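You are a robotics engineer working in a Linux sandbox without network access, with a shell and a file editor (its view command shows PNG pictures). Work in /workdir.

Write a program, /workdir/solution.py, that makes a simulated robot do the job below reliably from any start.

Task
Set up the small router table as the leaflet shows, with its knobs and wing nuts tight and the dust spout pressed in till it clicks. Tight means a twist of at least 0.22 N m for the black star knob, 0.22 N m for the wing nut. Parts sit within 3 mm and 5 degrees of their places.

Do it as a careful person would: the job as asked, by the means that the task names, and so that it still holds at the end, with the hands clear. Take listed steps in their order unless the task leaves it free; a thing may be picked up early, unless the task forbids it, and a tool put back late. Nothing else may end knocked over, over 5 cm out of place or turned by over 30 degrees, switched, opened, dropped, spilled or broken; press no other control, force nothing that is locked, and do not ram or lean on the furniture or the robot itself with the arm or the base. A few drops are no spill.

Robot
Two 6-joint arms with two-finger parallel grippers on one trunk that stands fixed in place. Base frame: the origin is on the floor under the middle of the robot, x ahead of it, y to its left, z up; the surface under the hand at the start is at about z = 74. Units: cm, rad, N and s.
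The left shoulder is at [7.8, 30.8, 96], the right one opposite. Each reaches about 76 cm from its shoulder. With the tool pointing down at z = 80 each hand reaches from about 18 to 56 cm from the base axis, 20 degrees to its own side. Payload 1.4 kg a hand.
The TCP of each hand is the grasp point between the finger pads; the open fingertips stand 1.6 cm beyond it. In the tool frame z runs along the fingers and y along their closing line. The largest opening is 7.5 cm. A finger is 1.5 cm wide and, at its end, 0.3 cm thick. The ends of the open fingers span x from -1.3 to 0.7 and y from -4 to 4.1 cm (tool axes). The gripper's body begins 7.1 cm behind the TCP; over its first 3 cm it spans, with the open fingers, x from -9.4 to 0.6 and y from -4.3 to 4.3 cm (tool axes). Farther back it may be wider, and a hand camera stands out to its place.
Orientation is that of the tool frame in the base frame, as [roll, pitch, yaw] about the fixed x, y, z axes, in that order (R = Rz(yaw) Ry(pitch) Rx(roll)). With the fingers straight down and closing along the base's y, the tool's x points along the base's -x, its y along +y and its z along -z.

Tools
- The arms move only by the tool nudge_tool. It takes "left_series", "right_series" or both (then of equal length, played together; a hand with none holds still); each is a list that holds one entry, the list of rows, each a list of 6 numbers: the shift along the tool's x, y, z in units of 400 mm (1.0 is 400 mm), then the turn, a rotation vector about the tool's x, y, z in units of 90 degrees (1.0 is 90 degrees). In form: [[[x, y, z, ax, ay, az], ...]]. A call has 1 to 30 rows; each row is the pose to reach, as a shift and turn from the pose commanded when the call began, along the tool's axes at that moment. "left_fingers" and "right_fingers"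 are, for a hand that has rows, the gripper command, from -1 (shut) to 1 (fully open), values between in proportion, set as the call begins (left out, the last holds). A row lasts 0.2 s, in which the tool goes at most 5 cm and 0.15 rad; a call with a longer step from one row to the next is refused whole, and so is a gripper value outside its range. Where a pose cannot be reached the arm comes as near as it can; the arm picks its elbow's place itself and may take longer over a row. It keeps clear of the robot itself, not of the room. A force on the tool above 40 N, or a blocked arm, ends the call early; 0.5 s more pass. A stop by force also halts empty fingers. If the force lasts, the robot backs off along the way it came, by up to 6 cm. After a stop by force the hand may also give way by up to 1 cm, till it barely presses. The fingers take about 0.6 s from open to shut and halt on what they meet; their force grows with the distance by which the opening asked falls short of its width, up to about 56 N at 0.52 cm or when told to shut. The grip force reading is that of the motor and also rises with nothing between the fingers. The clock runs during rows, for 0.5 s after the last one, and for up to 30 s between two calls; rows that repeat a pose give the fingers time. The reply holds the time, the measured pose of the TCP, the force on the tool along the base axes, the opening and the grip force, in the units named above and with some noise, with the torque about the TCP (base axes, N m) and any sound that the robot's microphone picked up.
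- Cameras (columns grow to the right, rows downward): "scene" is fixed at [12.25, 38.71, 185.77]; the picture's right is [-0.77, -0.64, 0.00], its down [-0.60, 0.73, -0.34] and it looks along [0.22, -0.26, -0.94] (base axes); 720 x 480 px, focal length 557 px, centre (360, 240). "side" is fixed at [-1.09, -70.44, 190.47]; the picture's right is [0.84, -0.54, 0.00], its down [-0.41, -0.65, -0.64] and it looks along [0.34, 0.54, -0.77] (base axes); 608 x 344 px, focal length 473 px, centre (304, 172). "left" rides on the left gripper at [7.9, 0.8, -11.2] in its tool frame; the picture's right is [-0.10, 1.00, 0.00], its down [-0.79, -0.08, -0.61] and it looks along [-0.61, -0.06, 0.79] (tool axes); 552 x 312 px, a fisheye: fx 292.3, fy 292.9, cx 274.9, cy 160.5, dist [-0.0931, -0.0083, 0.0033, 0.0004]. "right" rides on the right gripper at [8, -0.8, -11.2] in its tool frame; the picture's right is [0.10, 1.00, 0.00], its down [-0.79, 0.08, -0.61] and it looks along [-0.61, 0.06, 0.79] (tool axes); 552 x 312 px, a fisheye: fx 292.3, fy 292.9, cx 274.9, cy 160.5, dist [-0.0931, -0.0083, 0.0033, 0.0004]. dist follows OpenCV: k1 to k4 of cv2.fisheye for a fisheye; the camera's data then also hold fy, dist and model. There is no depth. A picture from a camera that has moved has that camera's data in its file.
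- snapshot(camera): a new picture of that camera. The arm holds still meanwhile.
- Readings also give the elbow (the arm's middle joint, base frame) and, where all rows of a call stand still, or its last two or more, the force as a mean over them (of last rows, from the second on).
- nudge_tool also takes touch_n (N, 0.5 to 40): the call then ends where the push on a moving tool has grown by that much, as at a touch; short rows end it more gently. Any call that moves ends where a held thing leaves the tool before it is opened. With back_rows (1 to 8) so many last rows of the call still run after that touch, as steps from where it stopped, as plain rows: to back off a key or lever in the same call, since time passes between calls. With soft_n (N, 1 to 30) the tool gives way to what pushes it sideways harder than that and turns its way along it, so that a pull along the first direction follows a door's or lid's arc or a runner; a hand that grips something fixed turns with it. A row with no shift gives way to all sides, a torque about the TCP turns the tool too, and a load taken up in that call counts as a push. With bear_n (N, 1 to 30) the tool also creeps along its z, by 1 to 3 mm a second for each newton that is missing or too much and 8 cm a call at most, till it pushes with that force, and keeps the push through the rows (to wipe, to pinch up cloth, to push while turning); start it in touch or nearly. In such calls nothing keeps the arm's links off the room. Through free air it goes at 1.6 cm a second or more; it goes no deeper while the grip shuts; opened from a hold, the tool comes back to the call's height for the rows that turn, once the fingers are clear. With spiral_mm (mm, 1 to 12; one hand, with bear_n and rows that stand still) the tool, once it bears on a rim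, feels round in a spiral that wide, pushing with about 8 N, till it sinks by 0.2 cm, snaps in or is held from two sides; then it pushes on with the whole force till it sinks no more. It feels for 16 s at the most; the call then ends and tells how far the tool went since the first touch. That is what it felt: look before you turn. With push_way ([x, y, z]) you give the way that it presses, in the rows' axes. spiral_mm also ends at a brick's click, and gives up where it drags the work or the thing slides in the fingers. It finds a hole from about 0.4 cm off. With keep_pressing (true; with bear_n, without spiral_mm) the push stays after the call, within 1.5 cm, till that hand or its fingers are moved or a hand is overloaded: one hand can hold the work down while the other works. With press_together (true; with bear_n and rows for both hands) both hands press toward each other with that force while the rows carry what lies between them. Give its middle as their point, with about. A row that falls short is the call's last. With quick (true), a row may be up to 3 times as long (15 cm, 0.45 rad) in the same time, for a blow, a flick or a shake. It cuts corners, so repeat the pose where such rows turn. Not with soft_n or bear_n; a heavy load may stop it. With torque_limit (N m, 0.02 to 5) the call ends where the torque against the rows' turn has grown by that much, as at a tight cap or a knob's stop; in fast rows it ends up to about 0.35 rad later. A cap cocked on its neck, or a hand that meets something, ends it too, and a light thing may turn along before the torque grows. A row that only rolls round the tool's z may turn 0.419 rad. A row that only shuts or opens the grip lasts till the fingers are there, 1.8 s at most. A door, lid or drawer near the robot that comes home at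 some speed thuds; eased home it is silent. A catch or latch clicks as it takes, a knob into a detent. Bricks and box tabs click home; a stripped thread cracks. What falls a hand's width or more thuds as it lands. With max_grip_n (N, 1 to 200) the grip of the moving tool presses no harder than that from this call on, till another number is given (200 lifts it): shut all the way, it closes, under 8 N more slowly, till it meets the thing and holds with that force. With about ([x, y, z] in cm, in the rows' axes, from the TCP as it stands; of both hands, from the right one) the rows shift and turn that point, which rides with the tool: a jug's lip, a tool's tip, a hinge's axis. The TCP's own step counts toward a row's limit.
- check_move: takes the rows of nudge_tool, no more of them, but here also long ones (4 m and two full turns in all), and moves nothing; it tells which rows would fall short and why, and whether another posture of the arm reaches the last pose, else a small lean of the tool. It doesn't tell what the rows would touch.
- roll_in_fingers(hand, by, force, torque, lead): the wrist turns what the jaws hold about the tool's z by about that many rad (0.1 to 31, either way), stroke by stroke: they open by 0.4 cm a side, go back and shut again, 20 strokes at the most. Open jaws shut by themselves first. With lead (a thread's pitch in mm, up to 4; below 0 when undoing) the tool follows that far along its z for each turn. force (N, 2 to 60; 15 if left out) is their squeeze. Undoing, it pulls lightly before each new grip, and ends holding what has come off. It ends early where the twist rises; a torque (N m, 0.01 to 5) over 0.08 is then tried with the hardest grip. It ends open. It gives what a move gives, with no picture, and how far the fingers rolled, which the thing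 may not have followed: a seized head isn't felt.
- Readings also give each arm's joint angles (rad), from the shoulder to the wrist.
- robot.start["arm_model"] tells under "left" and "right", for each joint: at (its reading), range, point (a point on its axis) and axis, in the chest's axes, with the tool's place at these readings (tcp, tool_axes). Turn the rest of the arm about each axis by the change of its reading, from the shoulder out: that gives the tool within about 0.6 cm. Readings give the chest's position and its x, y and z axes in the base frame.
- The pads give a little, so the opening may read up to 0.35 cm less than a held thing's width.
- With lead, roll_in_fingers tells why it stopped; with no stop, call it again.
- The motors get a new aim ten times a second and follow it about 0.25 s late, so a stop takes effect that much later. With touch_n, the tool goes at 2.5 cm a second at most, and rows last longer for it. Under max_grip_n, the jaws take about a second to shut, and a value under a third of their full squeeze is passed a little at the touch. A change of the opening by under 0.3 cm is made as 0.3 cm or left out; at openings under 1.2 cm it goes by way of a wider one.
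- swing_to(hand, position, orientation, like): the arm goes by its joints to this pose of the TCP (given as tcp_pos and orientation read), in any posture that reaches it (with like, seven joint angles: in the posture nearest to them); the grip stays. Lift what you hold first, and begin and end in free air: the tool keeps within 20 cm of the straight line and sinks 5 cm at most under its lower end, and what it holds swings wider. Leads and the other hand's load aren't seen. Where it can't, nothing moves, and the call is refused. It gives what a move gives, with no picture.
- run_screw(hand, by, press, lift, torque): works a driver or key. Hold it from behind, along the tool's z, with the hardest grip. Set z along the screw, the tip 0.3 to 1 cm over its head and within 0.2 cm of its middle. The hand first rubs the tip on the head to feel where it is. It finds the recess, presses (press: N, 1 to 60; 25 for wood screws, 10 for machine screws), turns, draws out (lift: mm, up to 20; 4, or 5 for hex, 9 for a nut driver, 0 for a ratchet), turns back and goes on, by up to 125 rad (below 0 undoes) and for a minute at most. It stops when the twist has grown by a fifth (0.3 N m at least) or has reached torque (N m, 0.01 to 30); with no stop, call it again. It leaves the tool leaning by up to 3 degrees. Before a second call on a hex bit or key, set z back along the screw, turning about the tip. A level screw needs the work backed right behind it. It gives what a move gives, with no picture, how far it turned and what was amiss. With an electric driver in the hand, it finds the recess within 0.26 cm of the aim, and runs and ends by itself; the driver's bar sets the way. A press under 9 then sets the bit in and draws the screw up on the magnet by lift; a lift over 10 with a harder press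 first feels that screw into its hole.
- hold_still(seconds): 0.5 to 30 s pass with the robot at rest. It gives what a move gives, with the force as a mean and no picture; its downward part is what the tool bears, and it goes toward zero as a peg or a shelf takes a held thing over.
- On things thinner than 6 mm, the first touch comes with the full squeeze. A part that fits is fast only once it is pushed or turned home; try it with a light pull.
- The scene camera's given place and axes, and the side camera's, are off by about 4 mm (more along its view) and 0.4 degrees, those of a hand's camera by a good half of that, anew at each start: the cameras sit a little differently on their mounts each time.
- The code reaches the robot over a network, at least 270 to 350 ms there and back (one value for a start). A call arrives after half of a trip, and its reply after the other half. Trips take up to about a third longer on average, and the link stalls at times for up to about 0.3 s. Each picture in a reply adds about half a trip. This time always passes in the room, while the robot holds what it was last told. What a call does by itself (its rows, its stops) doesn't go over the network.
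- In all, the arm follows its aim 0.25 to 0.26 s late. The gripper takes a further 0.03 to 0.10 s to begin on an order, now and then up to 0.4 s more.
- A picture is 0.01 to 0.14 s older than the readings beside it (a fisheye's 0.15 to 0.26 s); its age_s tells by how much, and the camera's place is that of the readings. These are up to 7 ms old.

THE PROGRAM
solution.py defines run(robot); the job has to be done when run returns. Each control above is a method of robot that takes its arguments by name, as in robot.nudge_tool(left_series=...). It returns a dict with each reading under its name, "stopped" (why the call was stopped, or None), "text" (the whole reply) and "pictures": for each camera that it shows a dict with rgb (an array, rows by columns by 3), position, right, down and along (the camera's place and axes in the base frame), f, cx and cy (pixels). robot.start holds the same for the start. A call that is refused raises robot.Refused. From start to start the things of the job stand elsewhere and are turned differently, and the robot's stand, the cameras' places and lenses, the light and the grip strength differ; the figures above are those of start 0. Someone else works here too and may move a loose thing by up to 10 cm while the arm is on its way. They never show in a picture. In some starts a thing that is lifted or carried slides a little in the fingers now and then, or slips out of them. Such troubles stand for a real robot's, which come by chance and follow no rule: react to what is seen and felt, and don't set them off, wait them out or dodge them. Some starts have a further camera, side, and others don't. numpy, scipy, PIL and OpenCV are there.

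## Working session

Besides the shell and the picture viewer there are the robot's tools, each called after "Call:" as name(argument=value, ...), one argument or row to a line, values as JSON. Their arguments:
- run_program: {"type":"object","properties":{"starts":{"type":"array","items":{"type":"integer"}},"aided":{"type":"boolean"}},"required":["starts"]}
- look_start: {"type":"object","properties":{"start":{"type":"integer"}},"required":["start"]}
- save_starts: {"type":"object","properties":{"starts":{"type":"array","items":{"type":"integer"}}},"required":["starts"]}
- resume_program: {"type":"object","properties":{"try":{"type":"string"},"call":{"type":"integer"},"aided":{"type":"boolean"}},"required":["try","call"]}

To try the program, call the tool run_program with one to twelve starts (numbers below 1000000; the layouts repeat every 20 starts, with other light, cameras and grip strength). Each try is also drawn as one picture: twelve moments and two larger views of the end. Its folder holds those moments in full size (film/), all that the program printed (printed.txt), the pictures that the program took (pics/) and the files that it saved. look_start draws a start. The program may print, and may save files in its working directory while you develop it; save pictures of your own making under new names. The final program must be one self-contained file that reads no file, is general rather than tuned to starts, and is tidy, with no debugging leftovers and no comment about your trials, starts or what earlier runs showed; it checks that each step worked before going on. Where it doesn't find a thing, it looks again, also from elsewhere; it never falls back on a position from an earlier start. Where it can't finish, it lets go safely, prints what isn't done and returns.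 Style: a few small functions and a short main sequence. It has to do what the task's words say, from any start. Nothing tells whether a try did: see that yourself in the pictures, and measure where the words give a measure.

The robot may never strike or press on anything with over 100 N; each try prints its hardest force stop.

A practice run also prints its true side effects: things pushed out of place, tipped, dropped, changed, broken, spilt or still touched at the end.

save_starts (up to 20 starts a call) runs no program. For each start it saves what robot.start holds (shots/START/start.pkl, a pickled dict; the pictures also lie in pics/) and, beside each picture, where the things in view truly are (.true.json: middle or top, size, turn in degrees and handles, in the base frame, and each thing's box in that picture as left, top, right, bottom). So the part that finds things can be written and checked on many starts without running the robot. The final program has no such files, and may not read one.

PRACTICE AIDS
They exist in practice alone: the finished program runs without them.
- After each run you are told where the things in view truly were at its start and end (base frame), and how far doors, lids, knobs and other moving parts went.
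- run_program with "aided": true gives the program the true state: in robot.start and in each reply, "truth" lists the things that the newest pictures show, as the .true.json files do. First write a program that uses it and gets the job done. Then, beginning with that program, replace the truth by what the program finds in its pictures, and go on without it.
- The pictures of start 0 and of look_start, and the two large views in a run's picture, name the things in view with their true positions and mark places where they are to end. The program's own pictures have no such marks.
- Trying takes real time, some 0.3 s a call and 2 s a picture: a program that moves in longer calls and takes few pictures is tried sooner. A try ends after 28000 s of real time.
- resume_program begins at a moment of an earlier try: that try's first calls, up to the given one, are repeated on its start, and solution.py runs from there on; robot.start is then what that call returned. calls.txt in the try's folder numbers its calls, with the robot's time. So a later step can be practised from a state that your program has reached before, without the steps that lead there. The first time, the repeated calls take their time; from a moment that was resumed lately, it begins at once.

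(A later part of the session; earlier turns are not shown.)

View /workdir/view/sv.png

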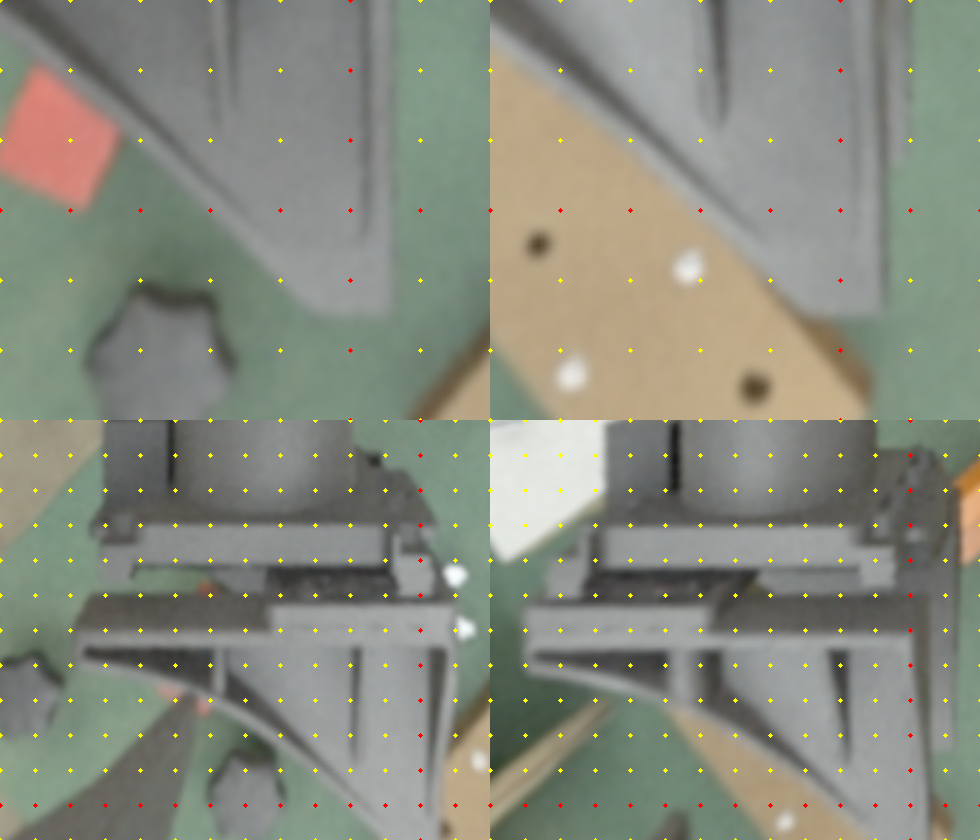

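```bash
cd /workdir; ls; wc -l src/*
```

```text
ba.py
bench.py
body.py
build.py
cam.py
cams6.pkl
colours.pkl
dev_arm.py
dev_head.py
devlib.py
dry.pkl
dry.py
e1.py
e2.py
e3.py
e4.py
e5.py
ed.py
kin.py
lg.sh
lib.py
main.py
main_s.py
models_dev.py
order.py
pics
plot.py
runs
shots
solution.py
src
src_025
src_old
start0
sv.py
svc.py
t1.py
t10.py
t11.py
t12.py
t13.py
t14.py
t15.py
t16.py
t17.py
t18.py
t19.py
t2.py
t20.py
t21.py
t22.py
t23.py
t24.py
t25.py
t26.py
t27.py
t28.py
t29.py
t3.py
t30.py
t31.py
t32.py
t33.py
t34.py
t35.py
t36.py
t37.py
t38.py
t4.py
t5.py
t6.py
t7.py
t8.py
t9.py
tablefits.pkl
tablefits2.pkl
v1.py
v2.py
v3.py
v4.py
v5.py
view
views6.pkl
   90 src/a_geo.py
  147 src/b_body.py
  137 src/c_cam.py
   50 src/d_kin.py
  168 src/e_arm.py
   94 src/f_kinds.py
   92 src/g_find.py
  172 src/h_plan.py
  177 src/i_see.py
  226 src/j_hand.py
  240 src/k_job.py
 1593 total
```

```bash
cd /workdir; cat src/a_geo.py src/b_body.py src/c_cam.py src/d_kin.py
```

```text
"""Sets up the small router table. Units are cm, rad and N; a pose is a 4 x 4 matrix."""
from collections import Counter
from contextlib import suppress
from functools import cached_property

import cv2
import numpy as np
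from numpy import pi
from numpy.linalg import inv, norm
from scipy.linalg import block_diag
from scipy.ndimage import binary_fill_holes
from scipy.optimize import least_squares
from scipy.spatial import ConvexHull
from scipy.spatial.transform import Rotation

BENCH, TOP = 74.0, 82.2  # heights of the bench and of the router table's top
X, Y, Z = np.eye(3)


# ---------------------------------------------------------------- poses

def shift(x=0, y=0, z=0):
    T = np.tile(np.eye(4), np.broadcast(x, y, z).shape + (1, 1))
    T[..., 0, 3], T[..., 1, 3], T[..., 2, 3] = x, y, z
    return T


def turn(axis, angle=1.0):
    v = np.asarray(angle, float)[..., None] * axis
    T = np.tile(np.eye(4), v.shape[:-1] + (1, 1))
    T[..., :3, :3] = Rotation.from_rotvec(v.reshape(-1, 3)).as_matrix().reshape(v.shape + (3,))
    return T


def pose(position, rotation):
    T = shift(*position)
    T[:3, :3] = rotation.as_matrix()
    return T


def at(T, points):
    return np.asarray(points, float) @ T[..., :3, :3].swapaxes(-1, -2) + (T[..., None, :3, 3] if T.ndim > 2 else T[:3, 3])


def moved(T, step):
    """T shifted by step[:3] and turned about its own origin by step[3:]."""
    return shift(*(T[:3, 3] + step[:3])) @ turn(step[3:]) @ shift(*-T[:3, 3]) @ T


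def between(A, B):
    return np.r_[B[:3, 3] - A[:3, 3], Rotation.from_matrix(B[:3, :3] @ A[:3, :3].T).as_rotvec()]


def level(T, like):
    """T with the height and the slant of another pose."""
    R = T[:3, :3] @ like[:3, :3].T
    U = turn(Z, np.arctan2(R[1, 0] - R[0, 1], R[0, 0] + R[1, 1])) @ like
    U[:2, 3] = T[:2, 3]
    return U


def slid(T, ray, rise):
    """T moved along a line of sight, so that it rises by so much."""
    return shift(*ray * rise / ray[2]) @ T


def combinations(*ranges):
    return [grid.ravel() for grid in np.meshgrid(*ranges)]


def unit(v):
    return v / (norm(v, axis=-1, keepdims=True) + 1e-12)


def ring(r, x=0, y=0, n=20):
    a = np.arange(n) * 2 * pi / n
    return np.c_[x + r * np.cos(a), y + r * np.sin(a)]


def oblong(x0, x1, y0, y1):
    return np.array([[x0, y0], [x1, y0], [x1, y1], [x0, y1]], float)


def inside(outline, points):
    """How far the points lie within a convex outline on the bench."""
    sides = ConvexHull(outline).equations
    return -(points[..., :2] @ sides[:, :2].T + sides[:, 2]).max(-1)


DOWN = turn(Y, pi)


# ---------------------------------------------------------------- shapes

class Body:
    """A shape: its edges (place, tangent, the normals of both faces, rounded or not), the patches that bear
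    its colour, and its convex solids, by their planes and by their corners."""

    def __init__(self, step, bevel=0):
        self.step, self.bevel, self.edges, self.patches, self.solids, self.corners = step, bevel, np.zeros((0, 13)), [], [], []

    def edge(self, a, b, n1, n2, T, rounded=False):
        n = max(1, round(norm(b - a) / self.step))
        places = at(T, a + (b - a) * ((np.arange(n) + .5) / n)[:, None] - self.bevel * (n1 + n2) * (n1 @ n2 < .5))
        rest = np.r_[(np.array([unit(b - a), n1, n2]) @ T[:3, :3].T).ravel(), rounded]
        self.edges = np.vstack([self.edges, np.c_[places, np.tile(rest, (n, 1))]])

    def solid(self, points):
        self.solids.append(np.unique(ConvexHull(points).equations.round(5), axis=0))
        self.corners.append(np.array(points, float))
        return self

    def prism(self, outline, z0, z1, T=np.eye(4)):
        A = np.c_[outline, np.zeros(len(outline))]
        B = np.roll(A, -1, 0)
        normals = unit(np.cross(B - A, Z))
        for a, b, n, before in zip(A, B, normals, np.roll(normals, 1, 0)):
            self.edge(a + Z * z1, b + Z * z1, Z, n, T)
            self.edge(a + Z * z0, b + Z * z0, -Z, n, T)
            self.edge(a + Z * z0, a + Z * z1, n, before, T, n @ before > .8)
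        self.patches.append(at(T, np.vstack([A + Z * z0, A + Z * z1])))
        return self.solid(self.patches[-1])

    def mark(self, outline, z, T=np.eye(4)):
        A = np.c_[outline, np.full(len(outline), z)]
        for a, b in zip(A, np.roll(A, -1, 0)):
            self.edge(a, b, Z, Z, T)
        self.patches.append(at(T, A))
        return self

    def joined(self, other, T, edges):
        """This shape together with another one at pose T, with or without its edges."""
        both, E = Body(self.step), other.edges[:None if edges else 0]
        turned = (E[:, 3:12].reshape(-1, 3) @ T[:3, :3].T).reshape(-1, 9)
        both.edges = np.vstack([self.edges, np.c_[at(T, E[:, :3]), turned, E[:, 12]]])
        both.patches, both.solids = self.patches, self.solids + [planes @ inv(T) for planes in other.solids]
        both.corners = self.corners + [at(T, corners) for corners in other.corners]
        return both

    def resting(self, T, ground=BENCH):
        """The pose T, raised or lowered onto the ground."""
        return shift(z=ground - self.floor(T)) @ T

    def floor(self, T):
        return at(T, np.vstack(self.corners))[..., 2].min(-1)

    def middle(self, T):
        points = np.vstack(self.patches)
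        return T[..., :3, :3] @ (points.min(0) + points.max(0)) / 2 + T[..., :3, 3]

    def size(self):
        return norm(np.ptp(np.vstack(self.patches), axis=0))

    def gaps(self, points, radii):
        """How far these balls are from the shape, up to 4 cm."""
        gaps = np.full(len(points), 4.)
        for planes, corners in zip(self.solids, self.corners):
            near = np.flatnonzero(norm(points - corners.mean(0), axis=1) < norm(np.ptp(corners, axis=0)) / 2 + radii + 4)
            gaps[near] = np.minimum(gaps[near], (points[near] @ planes[:, :3].T + planes[:, 3]).max(1) - radii[near])
        return gaps

    def hides(self, eye, points, slack):
        """Which points lie in or behind the shape, shrunk by slack, as seen from eye."""
        hidden = np.zeros(len(points), bool)
        for planes in self.solids:
            rate = (points - eye) @ planes[:, :3].T + 1e-9
            t = -(planes[:, :3] @ eye + planes[:, 3] + slack) / rate
            hidden |= np.where(rate < 0, t, 0).max(1) < np.where(rate > 0, t, 1).min(1).clip(None, 1)
        return hidden


def table_shape():
    body = Body(.5).mark(oblong(-16, 16, -11, 11), 0).mark(ring(2.57, 0, .4, 40), 0).mark(ring(1.25, 0, .4), 0)
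    body.solid([(x, y, z) for x in (-16, 16) for y in (-11, 11) for z in (-8.2, 0)])
    for side in (-1, 1):
        body.mark(ring(.38, -12.5, -3.2 + 1.4 * side, 12), 0)
        body.prism(ring(.4, 11 * side, 7.15, 12), 0, 2.7).prism(ring(.27, 3.5 * side, -7.68, 12), 0, 3)
    return body


def fence_shape():
    body = Body(.5).prism(oblong(-15, 15, -3.3, 4.7), 0, 1.2).prism(oblong(-15, 15, -4.7, -3.3), 0, 4.8)
    body.prism(oblong(-3, 3, -3.3, 2.7), 1.2, 3.6).mark(ring(1.48, 0, -.1), 3.6)
    for side in (-1, 1):
        body.mark(ring(.4, 11 * side, 1.9, 12), 1.2).mark(ring(.28, 2.5 * side, -4, 12), 4.8)
    return body


def board_shape(outline, y):
    return Body(.4, .03).prism(np.array(outline), 0, 1.2).mark(ring(.34, -3.5, y, 12), 1.2).mark(ring(.34, 3.5, y, 12), 1.2)


def knob_shape():
    body = Body(.3).prism(ring(1, n=36) * (1.95 - .18 * np.cos(np.arange(36) * pi / 3))[:, None], 1.32, 2.34)
    body.solids[0][:, 3] += .2  # the hull would hide the hollows between the lobes
    return body.prism(ring(.97), 0, 1.32)


def nut_shape():
    wing = np.array([[.6, .2], [1.25, .53], [1.8, 1.4], [1.8, 1.9], [1.33, 2.17], [.6, 1]])
    body = Body(.2).prism(ring(.62, n=12), 0, .95)
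    return body.prism(wing, -.08, .08, turn(X, pi / 2)).prism(wing, -.08, .08, turn(Z, pi) @ turn(X, pi / 2))


def guard_shape():
    shield = np.vstack([[[3.5, .6], [-3.5, .6]], ring(1.3, -2.2, -.7, 16)[8:13], np.roll(ring(1.3, 2.2, -.7, 16), -1, 0)[11:]])
    body = Body(.3, .02).prism(oblong(-3.5, 3.5, .6, 2), 1.2, 3.6).prism(shield, 1.25, 1.5)
    return body.prism(ring(.24, -2.5, 1.3, 12), 0, 1.2).prism(ring(.24, 2.5, 1.3, 12), 0, 1.2)


def block_shape():
    body = Body(.3, .03).prism(oblong(-1.4, 1.4, -2.4, 2.4), 1.2, 3.6)
    return body.prism(ring(.32, 0, -1.4, 12), 0, 1.2).prism(ring(.32, 0, 1.4, 12), 0, 1.2)


def spout_shape():
    body = Body(.3).prism(ring(1.45), 0, 1.2).prism(ring(2), 1.2, 1.6).prism(ring(1.7), 1.6, 5.2)
    return body.mark(ring(1.5), 5.2).mark(ring(1.25), 0, turn(X, pi))


def leaflet_shape():
    body = Body(1).mark(oblong(-21, 21, 0, 30.6), 0, shift(0, -9.6, 9) @ turn(X, pi / 3))
    for *ends, foot in ((-22.3, 22.3, 7.5), (-22.3, -21, 0), (21, 22.3, 0)):
        body.solid([(x, y, z) for x in ends for y, z in ((-9.6, foot), (10, foot), (5.7, 35.5), (-9.6, 9))])
    return body


SHAPES = dict(
    leaflet=leaflet_shape(),
    trunk=Body(9).prism(oblong(-20, 17.5, -45, 45), 78, 87).prism(ring(8, 6, 30, 8), 87, 99).prism(ring(8, 6, -30, 8), 87, 99),
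    stud=Body(.5).prism(ring(.3), 0, 1.3), stores=Body(9).prism(oblong(10, 90, 0, 30), 0, 14),
    rack=Body(.5).prism(oblong(-8.4, 8.4, -3.4, 3.4), 0, 1.2),
    table=table_shape(), fence=fence_shape(), knob=knob_shape(), nut=nut_shape(), guard=guard_shape(), block=block_shape(),
    riser=board_shape(oblong(-5.5, 5.5, -1.8, 1.8), 0),
    featherboard=board_shape([[-5.5, -2.8], [5.5, -2.8], [5.5, .4], [4.2, 2.8], [-5.2, 2.8], [-4, .4], [-5.5, .4]], -1.2),
    washer=Body(.3, .025).prism(ring(1.2, n=28), 0, .8).mark(ring(.44, n=12), .8),
    spout=spout_shape())


# ---------------------------------------------------------------- pictures

class View:
    """A picture, its lens and the camera's pose T (right, down, along)."""

    def __init__(self, picture):
        axes = np.array([picture['right'], picture['down'], picture['along']]).T
        self.T = pose(picture['position'], Rotation.from_matrix(axes))
        self.f = np.array([picture['f'], picture.get('fy', picture['f'])])
        self.c, self.k = np.array([picture['cx'], picture['cy']]), list(picture.get('dist', []))
        self.rgb = cv2.GaussianBlur(picture['rgb'].astype('f4'), (0, 0), .7)
        v, u = np.indices(self.rgb.shape[:2])
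        self.free = (np.hypot(u - self.c[0], v - self.c[1]) < .92 * self.f[0]) | (not self.k)

    def bend(self, a):
        return a * np.polyval([*self.k[::-1], 1], a * a)

    def pixel(self, points):
        v = (points - self.T[:3, 3]) @ self.T[:3, :3]
        r = norm(v[..., :2], axis=-1, keepdims=True) + 1e-9
        a = np.arctan2(r, v[..., 2:]).clip(0, 1.5)
        return v[..., :2] / r * (self.bend(a) if self.k else np.tan(a)) * self.f + self.c

    def shows(self, points):
        return sample(self.free.astype('u1'), self.pixel(points), cv2.INTER_NEAREST) > 0

    def blank(self, body, T, margin=1):
        """Leaves a body's picture out of the view."""
        mask = np.zeros(self.free.shape, 'u1')
        for corners in body.corners:
            outline = at(T, np.linspace(corners[:, None], corners, 5).reshape(-1, 3))
            outline = outline[(outline - self.T[:3, 3]) @ self.T[:3, 2] > 1]
            if len(outline):
                cv2.fillConvexPoly(mask, cv2.convexHull(self.pixel(outline).astype('i4')), 1)
        self.free = self.free & (cv2.dilate(mask, np.ones((2 * margin + 1,) * 2)) == 0)

    @cached_property
    def distances(self):
        """For each of eight directions, how far each pixel is from an edge across that direction."""
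        roots = cv2.GaussianBlur(np.sqrt(self.rgb + 8), (0, 0), .7) * 100
        right, down = (cv2.Sobel(roots, -1, *way).astype('i2') for way in ((1, 0), (0, 1)))
        edges, strongest = cv2.Canny(right, down, 50, 90, L2gradient=True) > 0, np.hypot(right, down).argmax(2)[..., None]
        angle = np.arctan2(*(np.take_along_axis(slope, strongest, 2)[..., 0] for slope in (down, right)))
        edges = edges & self.free & (abs(np.sin(angle - np.arange(8)[:, None, None] * pi / 8)) < .35)
        return np.array([cv2.distanceTransform(1 - layer.astype('u1'), cv2.DIST_L2, 3) for layer in edges])

    def edges(self, body, T, others):
        """The body's edges that can be seen here, past the other (body, pose) pairs."""
        eye, E = at(inv(T), self.T[:3, 3]), body.edges
        sight = unit(eye - E[:, :3])
        low, high = np.sort([(E[:, 6:9] * sight).sum(1), (E[:, 9:12] * sight).sum(1)], 0)
        E = E[np.where(E[:, 12], (low < 0) & (high > 0), (high > .12) & ((low < 0) | (low > .12)))]
        E = E[self.shows(at(T, E[:, :3])) & ~body.hides(eye, E[:, :3], .04 + body.bevel)]
        for other, U in others:
            E = E[~other.hides(at(inv(U), self.T[:3, 3]), at(inv(U) @ T, E[:, :3]), -.12)]
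        return E

    def across(self, E, T):
        """The edges' places, their pixels and the directions across them in the picture."""
        points = at(T, E[:, :3])
        uv = self.pixel(points)
        along = self.pixel(points + .01 * E[:, 3:6] @ T[:3, :3].T) - uv
        return points, uv, unit(along[:, ::-1] * [1, -1])


def sample(image, uv, how=cv2.INTER_LINEAR):
    flat = uv.reshape(-1, 2).astype('f4')
    padded = np.resize(flat, (len(flat) // 999 + 1, 999, 2))
    out = cv2.remap(image, padded, None, how).reshape(-1, *image.shape[2:])
    return out[:len(flat)].reshape(uv.shape[:-1] + image.shape[2:])


def edge_offsets(view, uv, across, reach):
    """How many pixels across each predicted edge the nearest real one lies, and how clear that is."""
    t = np.arange(-round(5 * reach) - 3, round(5 * reach) + 4) / 2
    line = sample(view.rgb, uv[:, None] + t[:, None] * across[:, None])
    slope = norm(line[:, 2:] - line[:, :-2], axis=2)
    a, b, c, t = slope[:, :-2], slope[:, 1:-1], slope[:, 2:], t[2:-2]
    peak = np.arange(len(uv)), (np.sqrt(b) * (b >= a) * (b > c) * np.exp(-.5 * (t / reach) ** 2)).argmax(1)
    a, b, c = a[peak], b[peak], c[peak]
    fraction = ((a - c) / np.minimum(a - 2 * b + c, -1e-6)).clip(-1, 1) / 4
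    faint = np.minimum(5 + .08 * line.mean((1, 2)), 12)
    return t[peak[1]] + fraction, (b / faint - .35).clip(0, 1) * (b >= a) * (b > c)


def refine(view, body, T, trust, others=(), prior=None, reaches=(4, 3, 2, 1.5, 1, 1)):
    """Fits the body's edges to the picture; they may seem swollen by a blur. Gives the pose, the share of edges met
    and the fit's information."""
    prior, known = T if prior is None else prior, block_diag(trust, 1 / .03 ** 2)
    for reach in reaches:
        E = view.edges(body, T, others)
        if len(E) < 8:
            return T, 0, trust
        points, uv, across = view.across(E, T)
        offset, clear = edge_offsets(view, uv, across, reach)
        A = np.stack([((view.pixel(points + .01 * e) - uv) * across).sum(1) / .01 for e in (X, Y, Z)], 1)
        outward = (points - body.middle(T)) / body.size() * 2
        A, step = np.c_[A, np.cross(points - T[:3, 3], A), (A * outward).sum(1)], np.zeros(7)
        for _ in range(4):
            weighted = A.T * clear / (1 + (2 * (offset - A @ step) / reach) ** 2) ** 2 * min(1, 60 / len(E))
            step = np.linalg.solve(weighted @ A + known, weighted @ offset - known @ np.r_[between(prior, T), 0])
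        T = moved(T, step[:6])
    return T, (clear * (abs(offset - A @ step) < .8)).mean(), inv(inv(weighted @ A + known)[:6, :6])


def within(*spread):
    """The information of a pose that is known to within these shifts and turns."""
    return np.diag(1 / np.square(spread))


def guesses(view, body, T, trust, others):
    """Poses near T at which the body's edges lie close to edges in the picture, each the best of a random search."""
    rng, E = np.random.default_rng(0), view.edges(body, T, others)
    E, spread = E[::len(E) // 150 + 1], np.linalg.cholesky(inv(trust))
    points, uv, across = view.across(E, T)
    ways = np.round(np.arctan2(*across.T[::-1]) * 8 / pi).astype(int) % 8
    while True:
        best = np.zeros((1, 6))
        for scale, kept in zip((1, .5, .3, .18, .1, .06), (30, 20, 10, 5, 3, 1)):
            draws = np.vstack([best, rng.choice(best, 600) + scale * rng.normal(size=(600, 6))])
            steps = draws @ spread.T
            pixels = view.pixel(at(shift(*(T[:3, 3] + steps[:, :3]).T) @ turn(steps[:, 3:]), points - T[:3, 3]))
            reach = 1 + scale * np.median(norm(pixels - uv, axis=2)) / norm(draws, axis=1).mean()
            u, v = np.moveaxis(pixels.round().clip(0, np.array(view.free.shape[::-1]) - 1).astype(int), 2, 0)
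            scores = (1 / (1 + (view.distances[ways, v, u] / reach) ** 2)).mean(1) - .003 * (draws ** 2).sum(1)
            best = draws[scores.argsort()[-kept:]]
        yield moved(T, spread @ best[0])


def locate(view, body, T, trust, loosely, others=(), prior=None):
    """Fits the body's edges from T on; where few are met, it is sought farther off, with looser trust."""
    fits, search = [refine(view, body, T, trust, others, prior)], guesses(view, body, T, loosely, others)
    while len(fits) < 5 and 0 < fits[0][1] and fits[-1][1] < .8:
        fits.append(refine(view, body, next(search), loosely, others, T, (3, 2, 1.5, 1, 1)))
    return max(fits, key=lambda fit: fit[1] + .1 * (fit is fits[0]))


# ---------------------------------------------------------------- the arms

UPPER, FORE, KINK, WRIST = 26.4, 25.22, .2404, 7.39
TOOL = shift(4.4, 0, 16.63)
LOW, HIGH = np.array([-2.5, -1.5, .25, -1.53, -1.53, -2.05]), np.array([2.5, 2.05, 3.05, 1.53, 1.53, 2.05])
PLAY = np.array([1.5, 1.5, .7, 2, 2.2, 1.2]) / 1000
FRICTION = np.array([[7.5, 18, 15, 22, 20, 15], [7.5, 23, 22, 23, 19, 15]]) / 1000  # how far the joints trail, each way


def links(q):
    """The frames of the shoulder, the elbow, the wrist and the hand, from the arm's foot."""
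    q = np.moveaxis(q, -1, 0)
    shoulder = turn(Z, q[0]) @ shift(2, 0, 0) @ turn(Y, q[1])
    elbow = shoulder @ shift(z=UPPER) @ turn(Y, q[2] - KINK)
    wrist = elbow @ shift(z=FORE) @ turn(Y, q[3] + KINK)
    return shoulder, elbow, wrist, wrist @ shift(z=WRIST) @ turn(X, q[4]) @ turn(Z, q[5]) @ TOOL


def joints(T):
    """The joint angles that put the hand at T; beyond its reach the elbow's angle falls below KINK."""
    x, y, z = np.moveaxis((T @ inv(TOOL))[..., :3, 3], -1, 0)
    R = np.moveaxis(turn(Z, -np.arctan2(y, x)) @ T, (-2, -1), (0, 1))
    pitch = np.arctan2(R[0, 2], R[2, 2]) % (2 * pi)
    r, z = np.hypot(x, y) - 2 - WRIST * np.sin(pitch), z - WRIST * np.cos(pitch)
    cos = (r * r + z * z - UPPER ** 2 - FORE ** 2) / (2 * UPPER * FORE)
    bend = np.arccos(cos.clip(-1, 1))
    shoulder = np.arctan2(r, z) - np.arctan2(FORE * np.sin(bend), UPPER + FORE * np.cos(bend))
    elbow = bend + KINK - (cos - 1).clip(0)
    return np.stack([np.arctan2(y, x), shoulder, elbow, pitch - shoulder - elbow,
                     -np.arcsin(R[1, 2].clip(-1, 1)), np.arctan2(R[1, 0], R[1, 1])], -1)


def gripper(width):
    """The fingers at this opening and the gripper's body, in the hand's frame."""
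    sections = [(1.6, -1.2, .3), (-1, -2.3, .7), (-5, -6, 2.3), (-7.1, -9.4, 2.3)]  # z, back edge, thickness
    body = Body(1).solid([(x, y, z) for x in (-9.4, .9) for y in (-4.3, 4.3) for z in (-7.1, -10)])
    for side in (-1, 1):
        for pair in zip(sections, sections[1:]):
            body.solid([(x, side * (width / 2 + y), z) for z, back, thick in pair for x in (back, .75) for y in (0, thick)])
    return body


def gripper_balls(width):
    """Balls (x, y, z, radius) that fill the fingers, the gripper's body, its camera and the wrist."""
    rows = [(1.45, -1.2, .15), (.6, -1.6, .22), (-.7, -2.2, .35), (-2.2, -3.5, .6), (-4, -5.4, .95), (-6, -8.6, 1.15)]
    fingers = [(x, side * (width / 2 + r), z, r) for z, back, r in rows for x in np.linspace(back + r, .7 - r, 3) for side in (-1, 1)]
    body = [(x, y, -9, 2.2) for x in (-7.8, -4.4, -1) for y in (-2.7, 0, 2.7)]
    return np.array(fingers + body + [(-4.4, 0, -13, 4.2), (-4.4, 0, -19, 4.2), (3.5, 0, -14, 2), (8, 0, -11.5, 1.7)])
```

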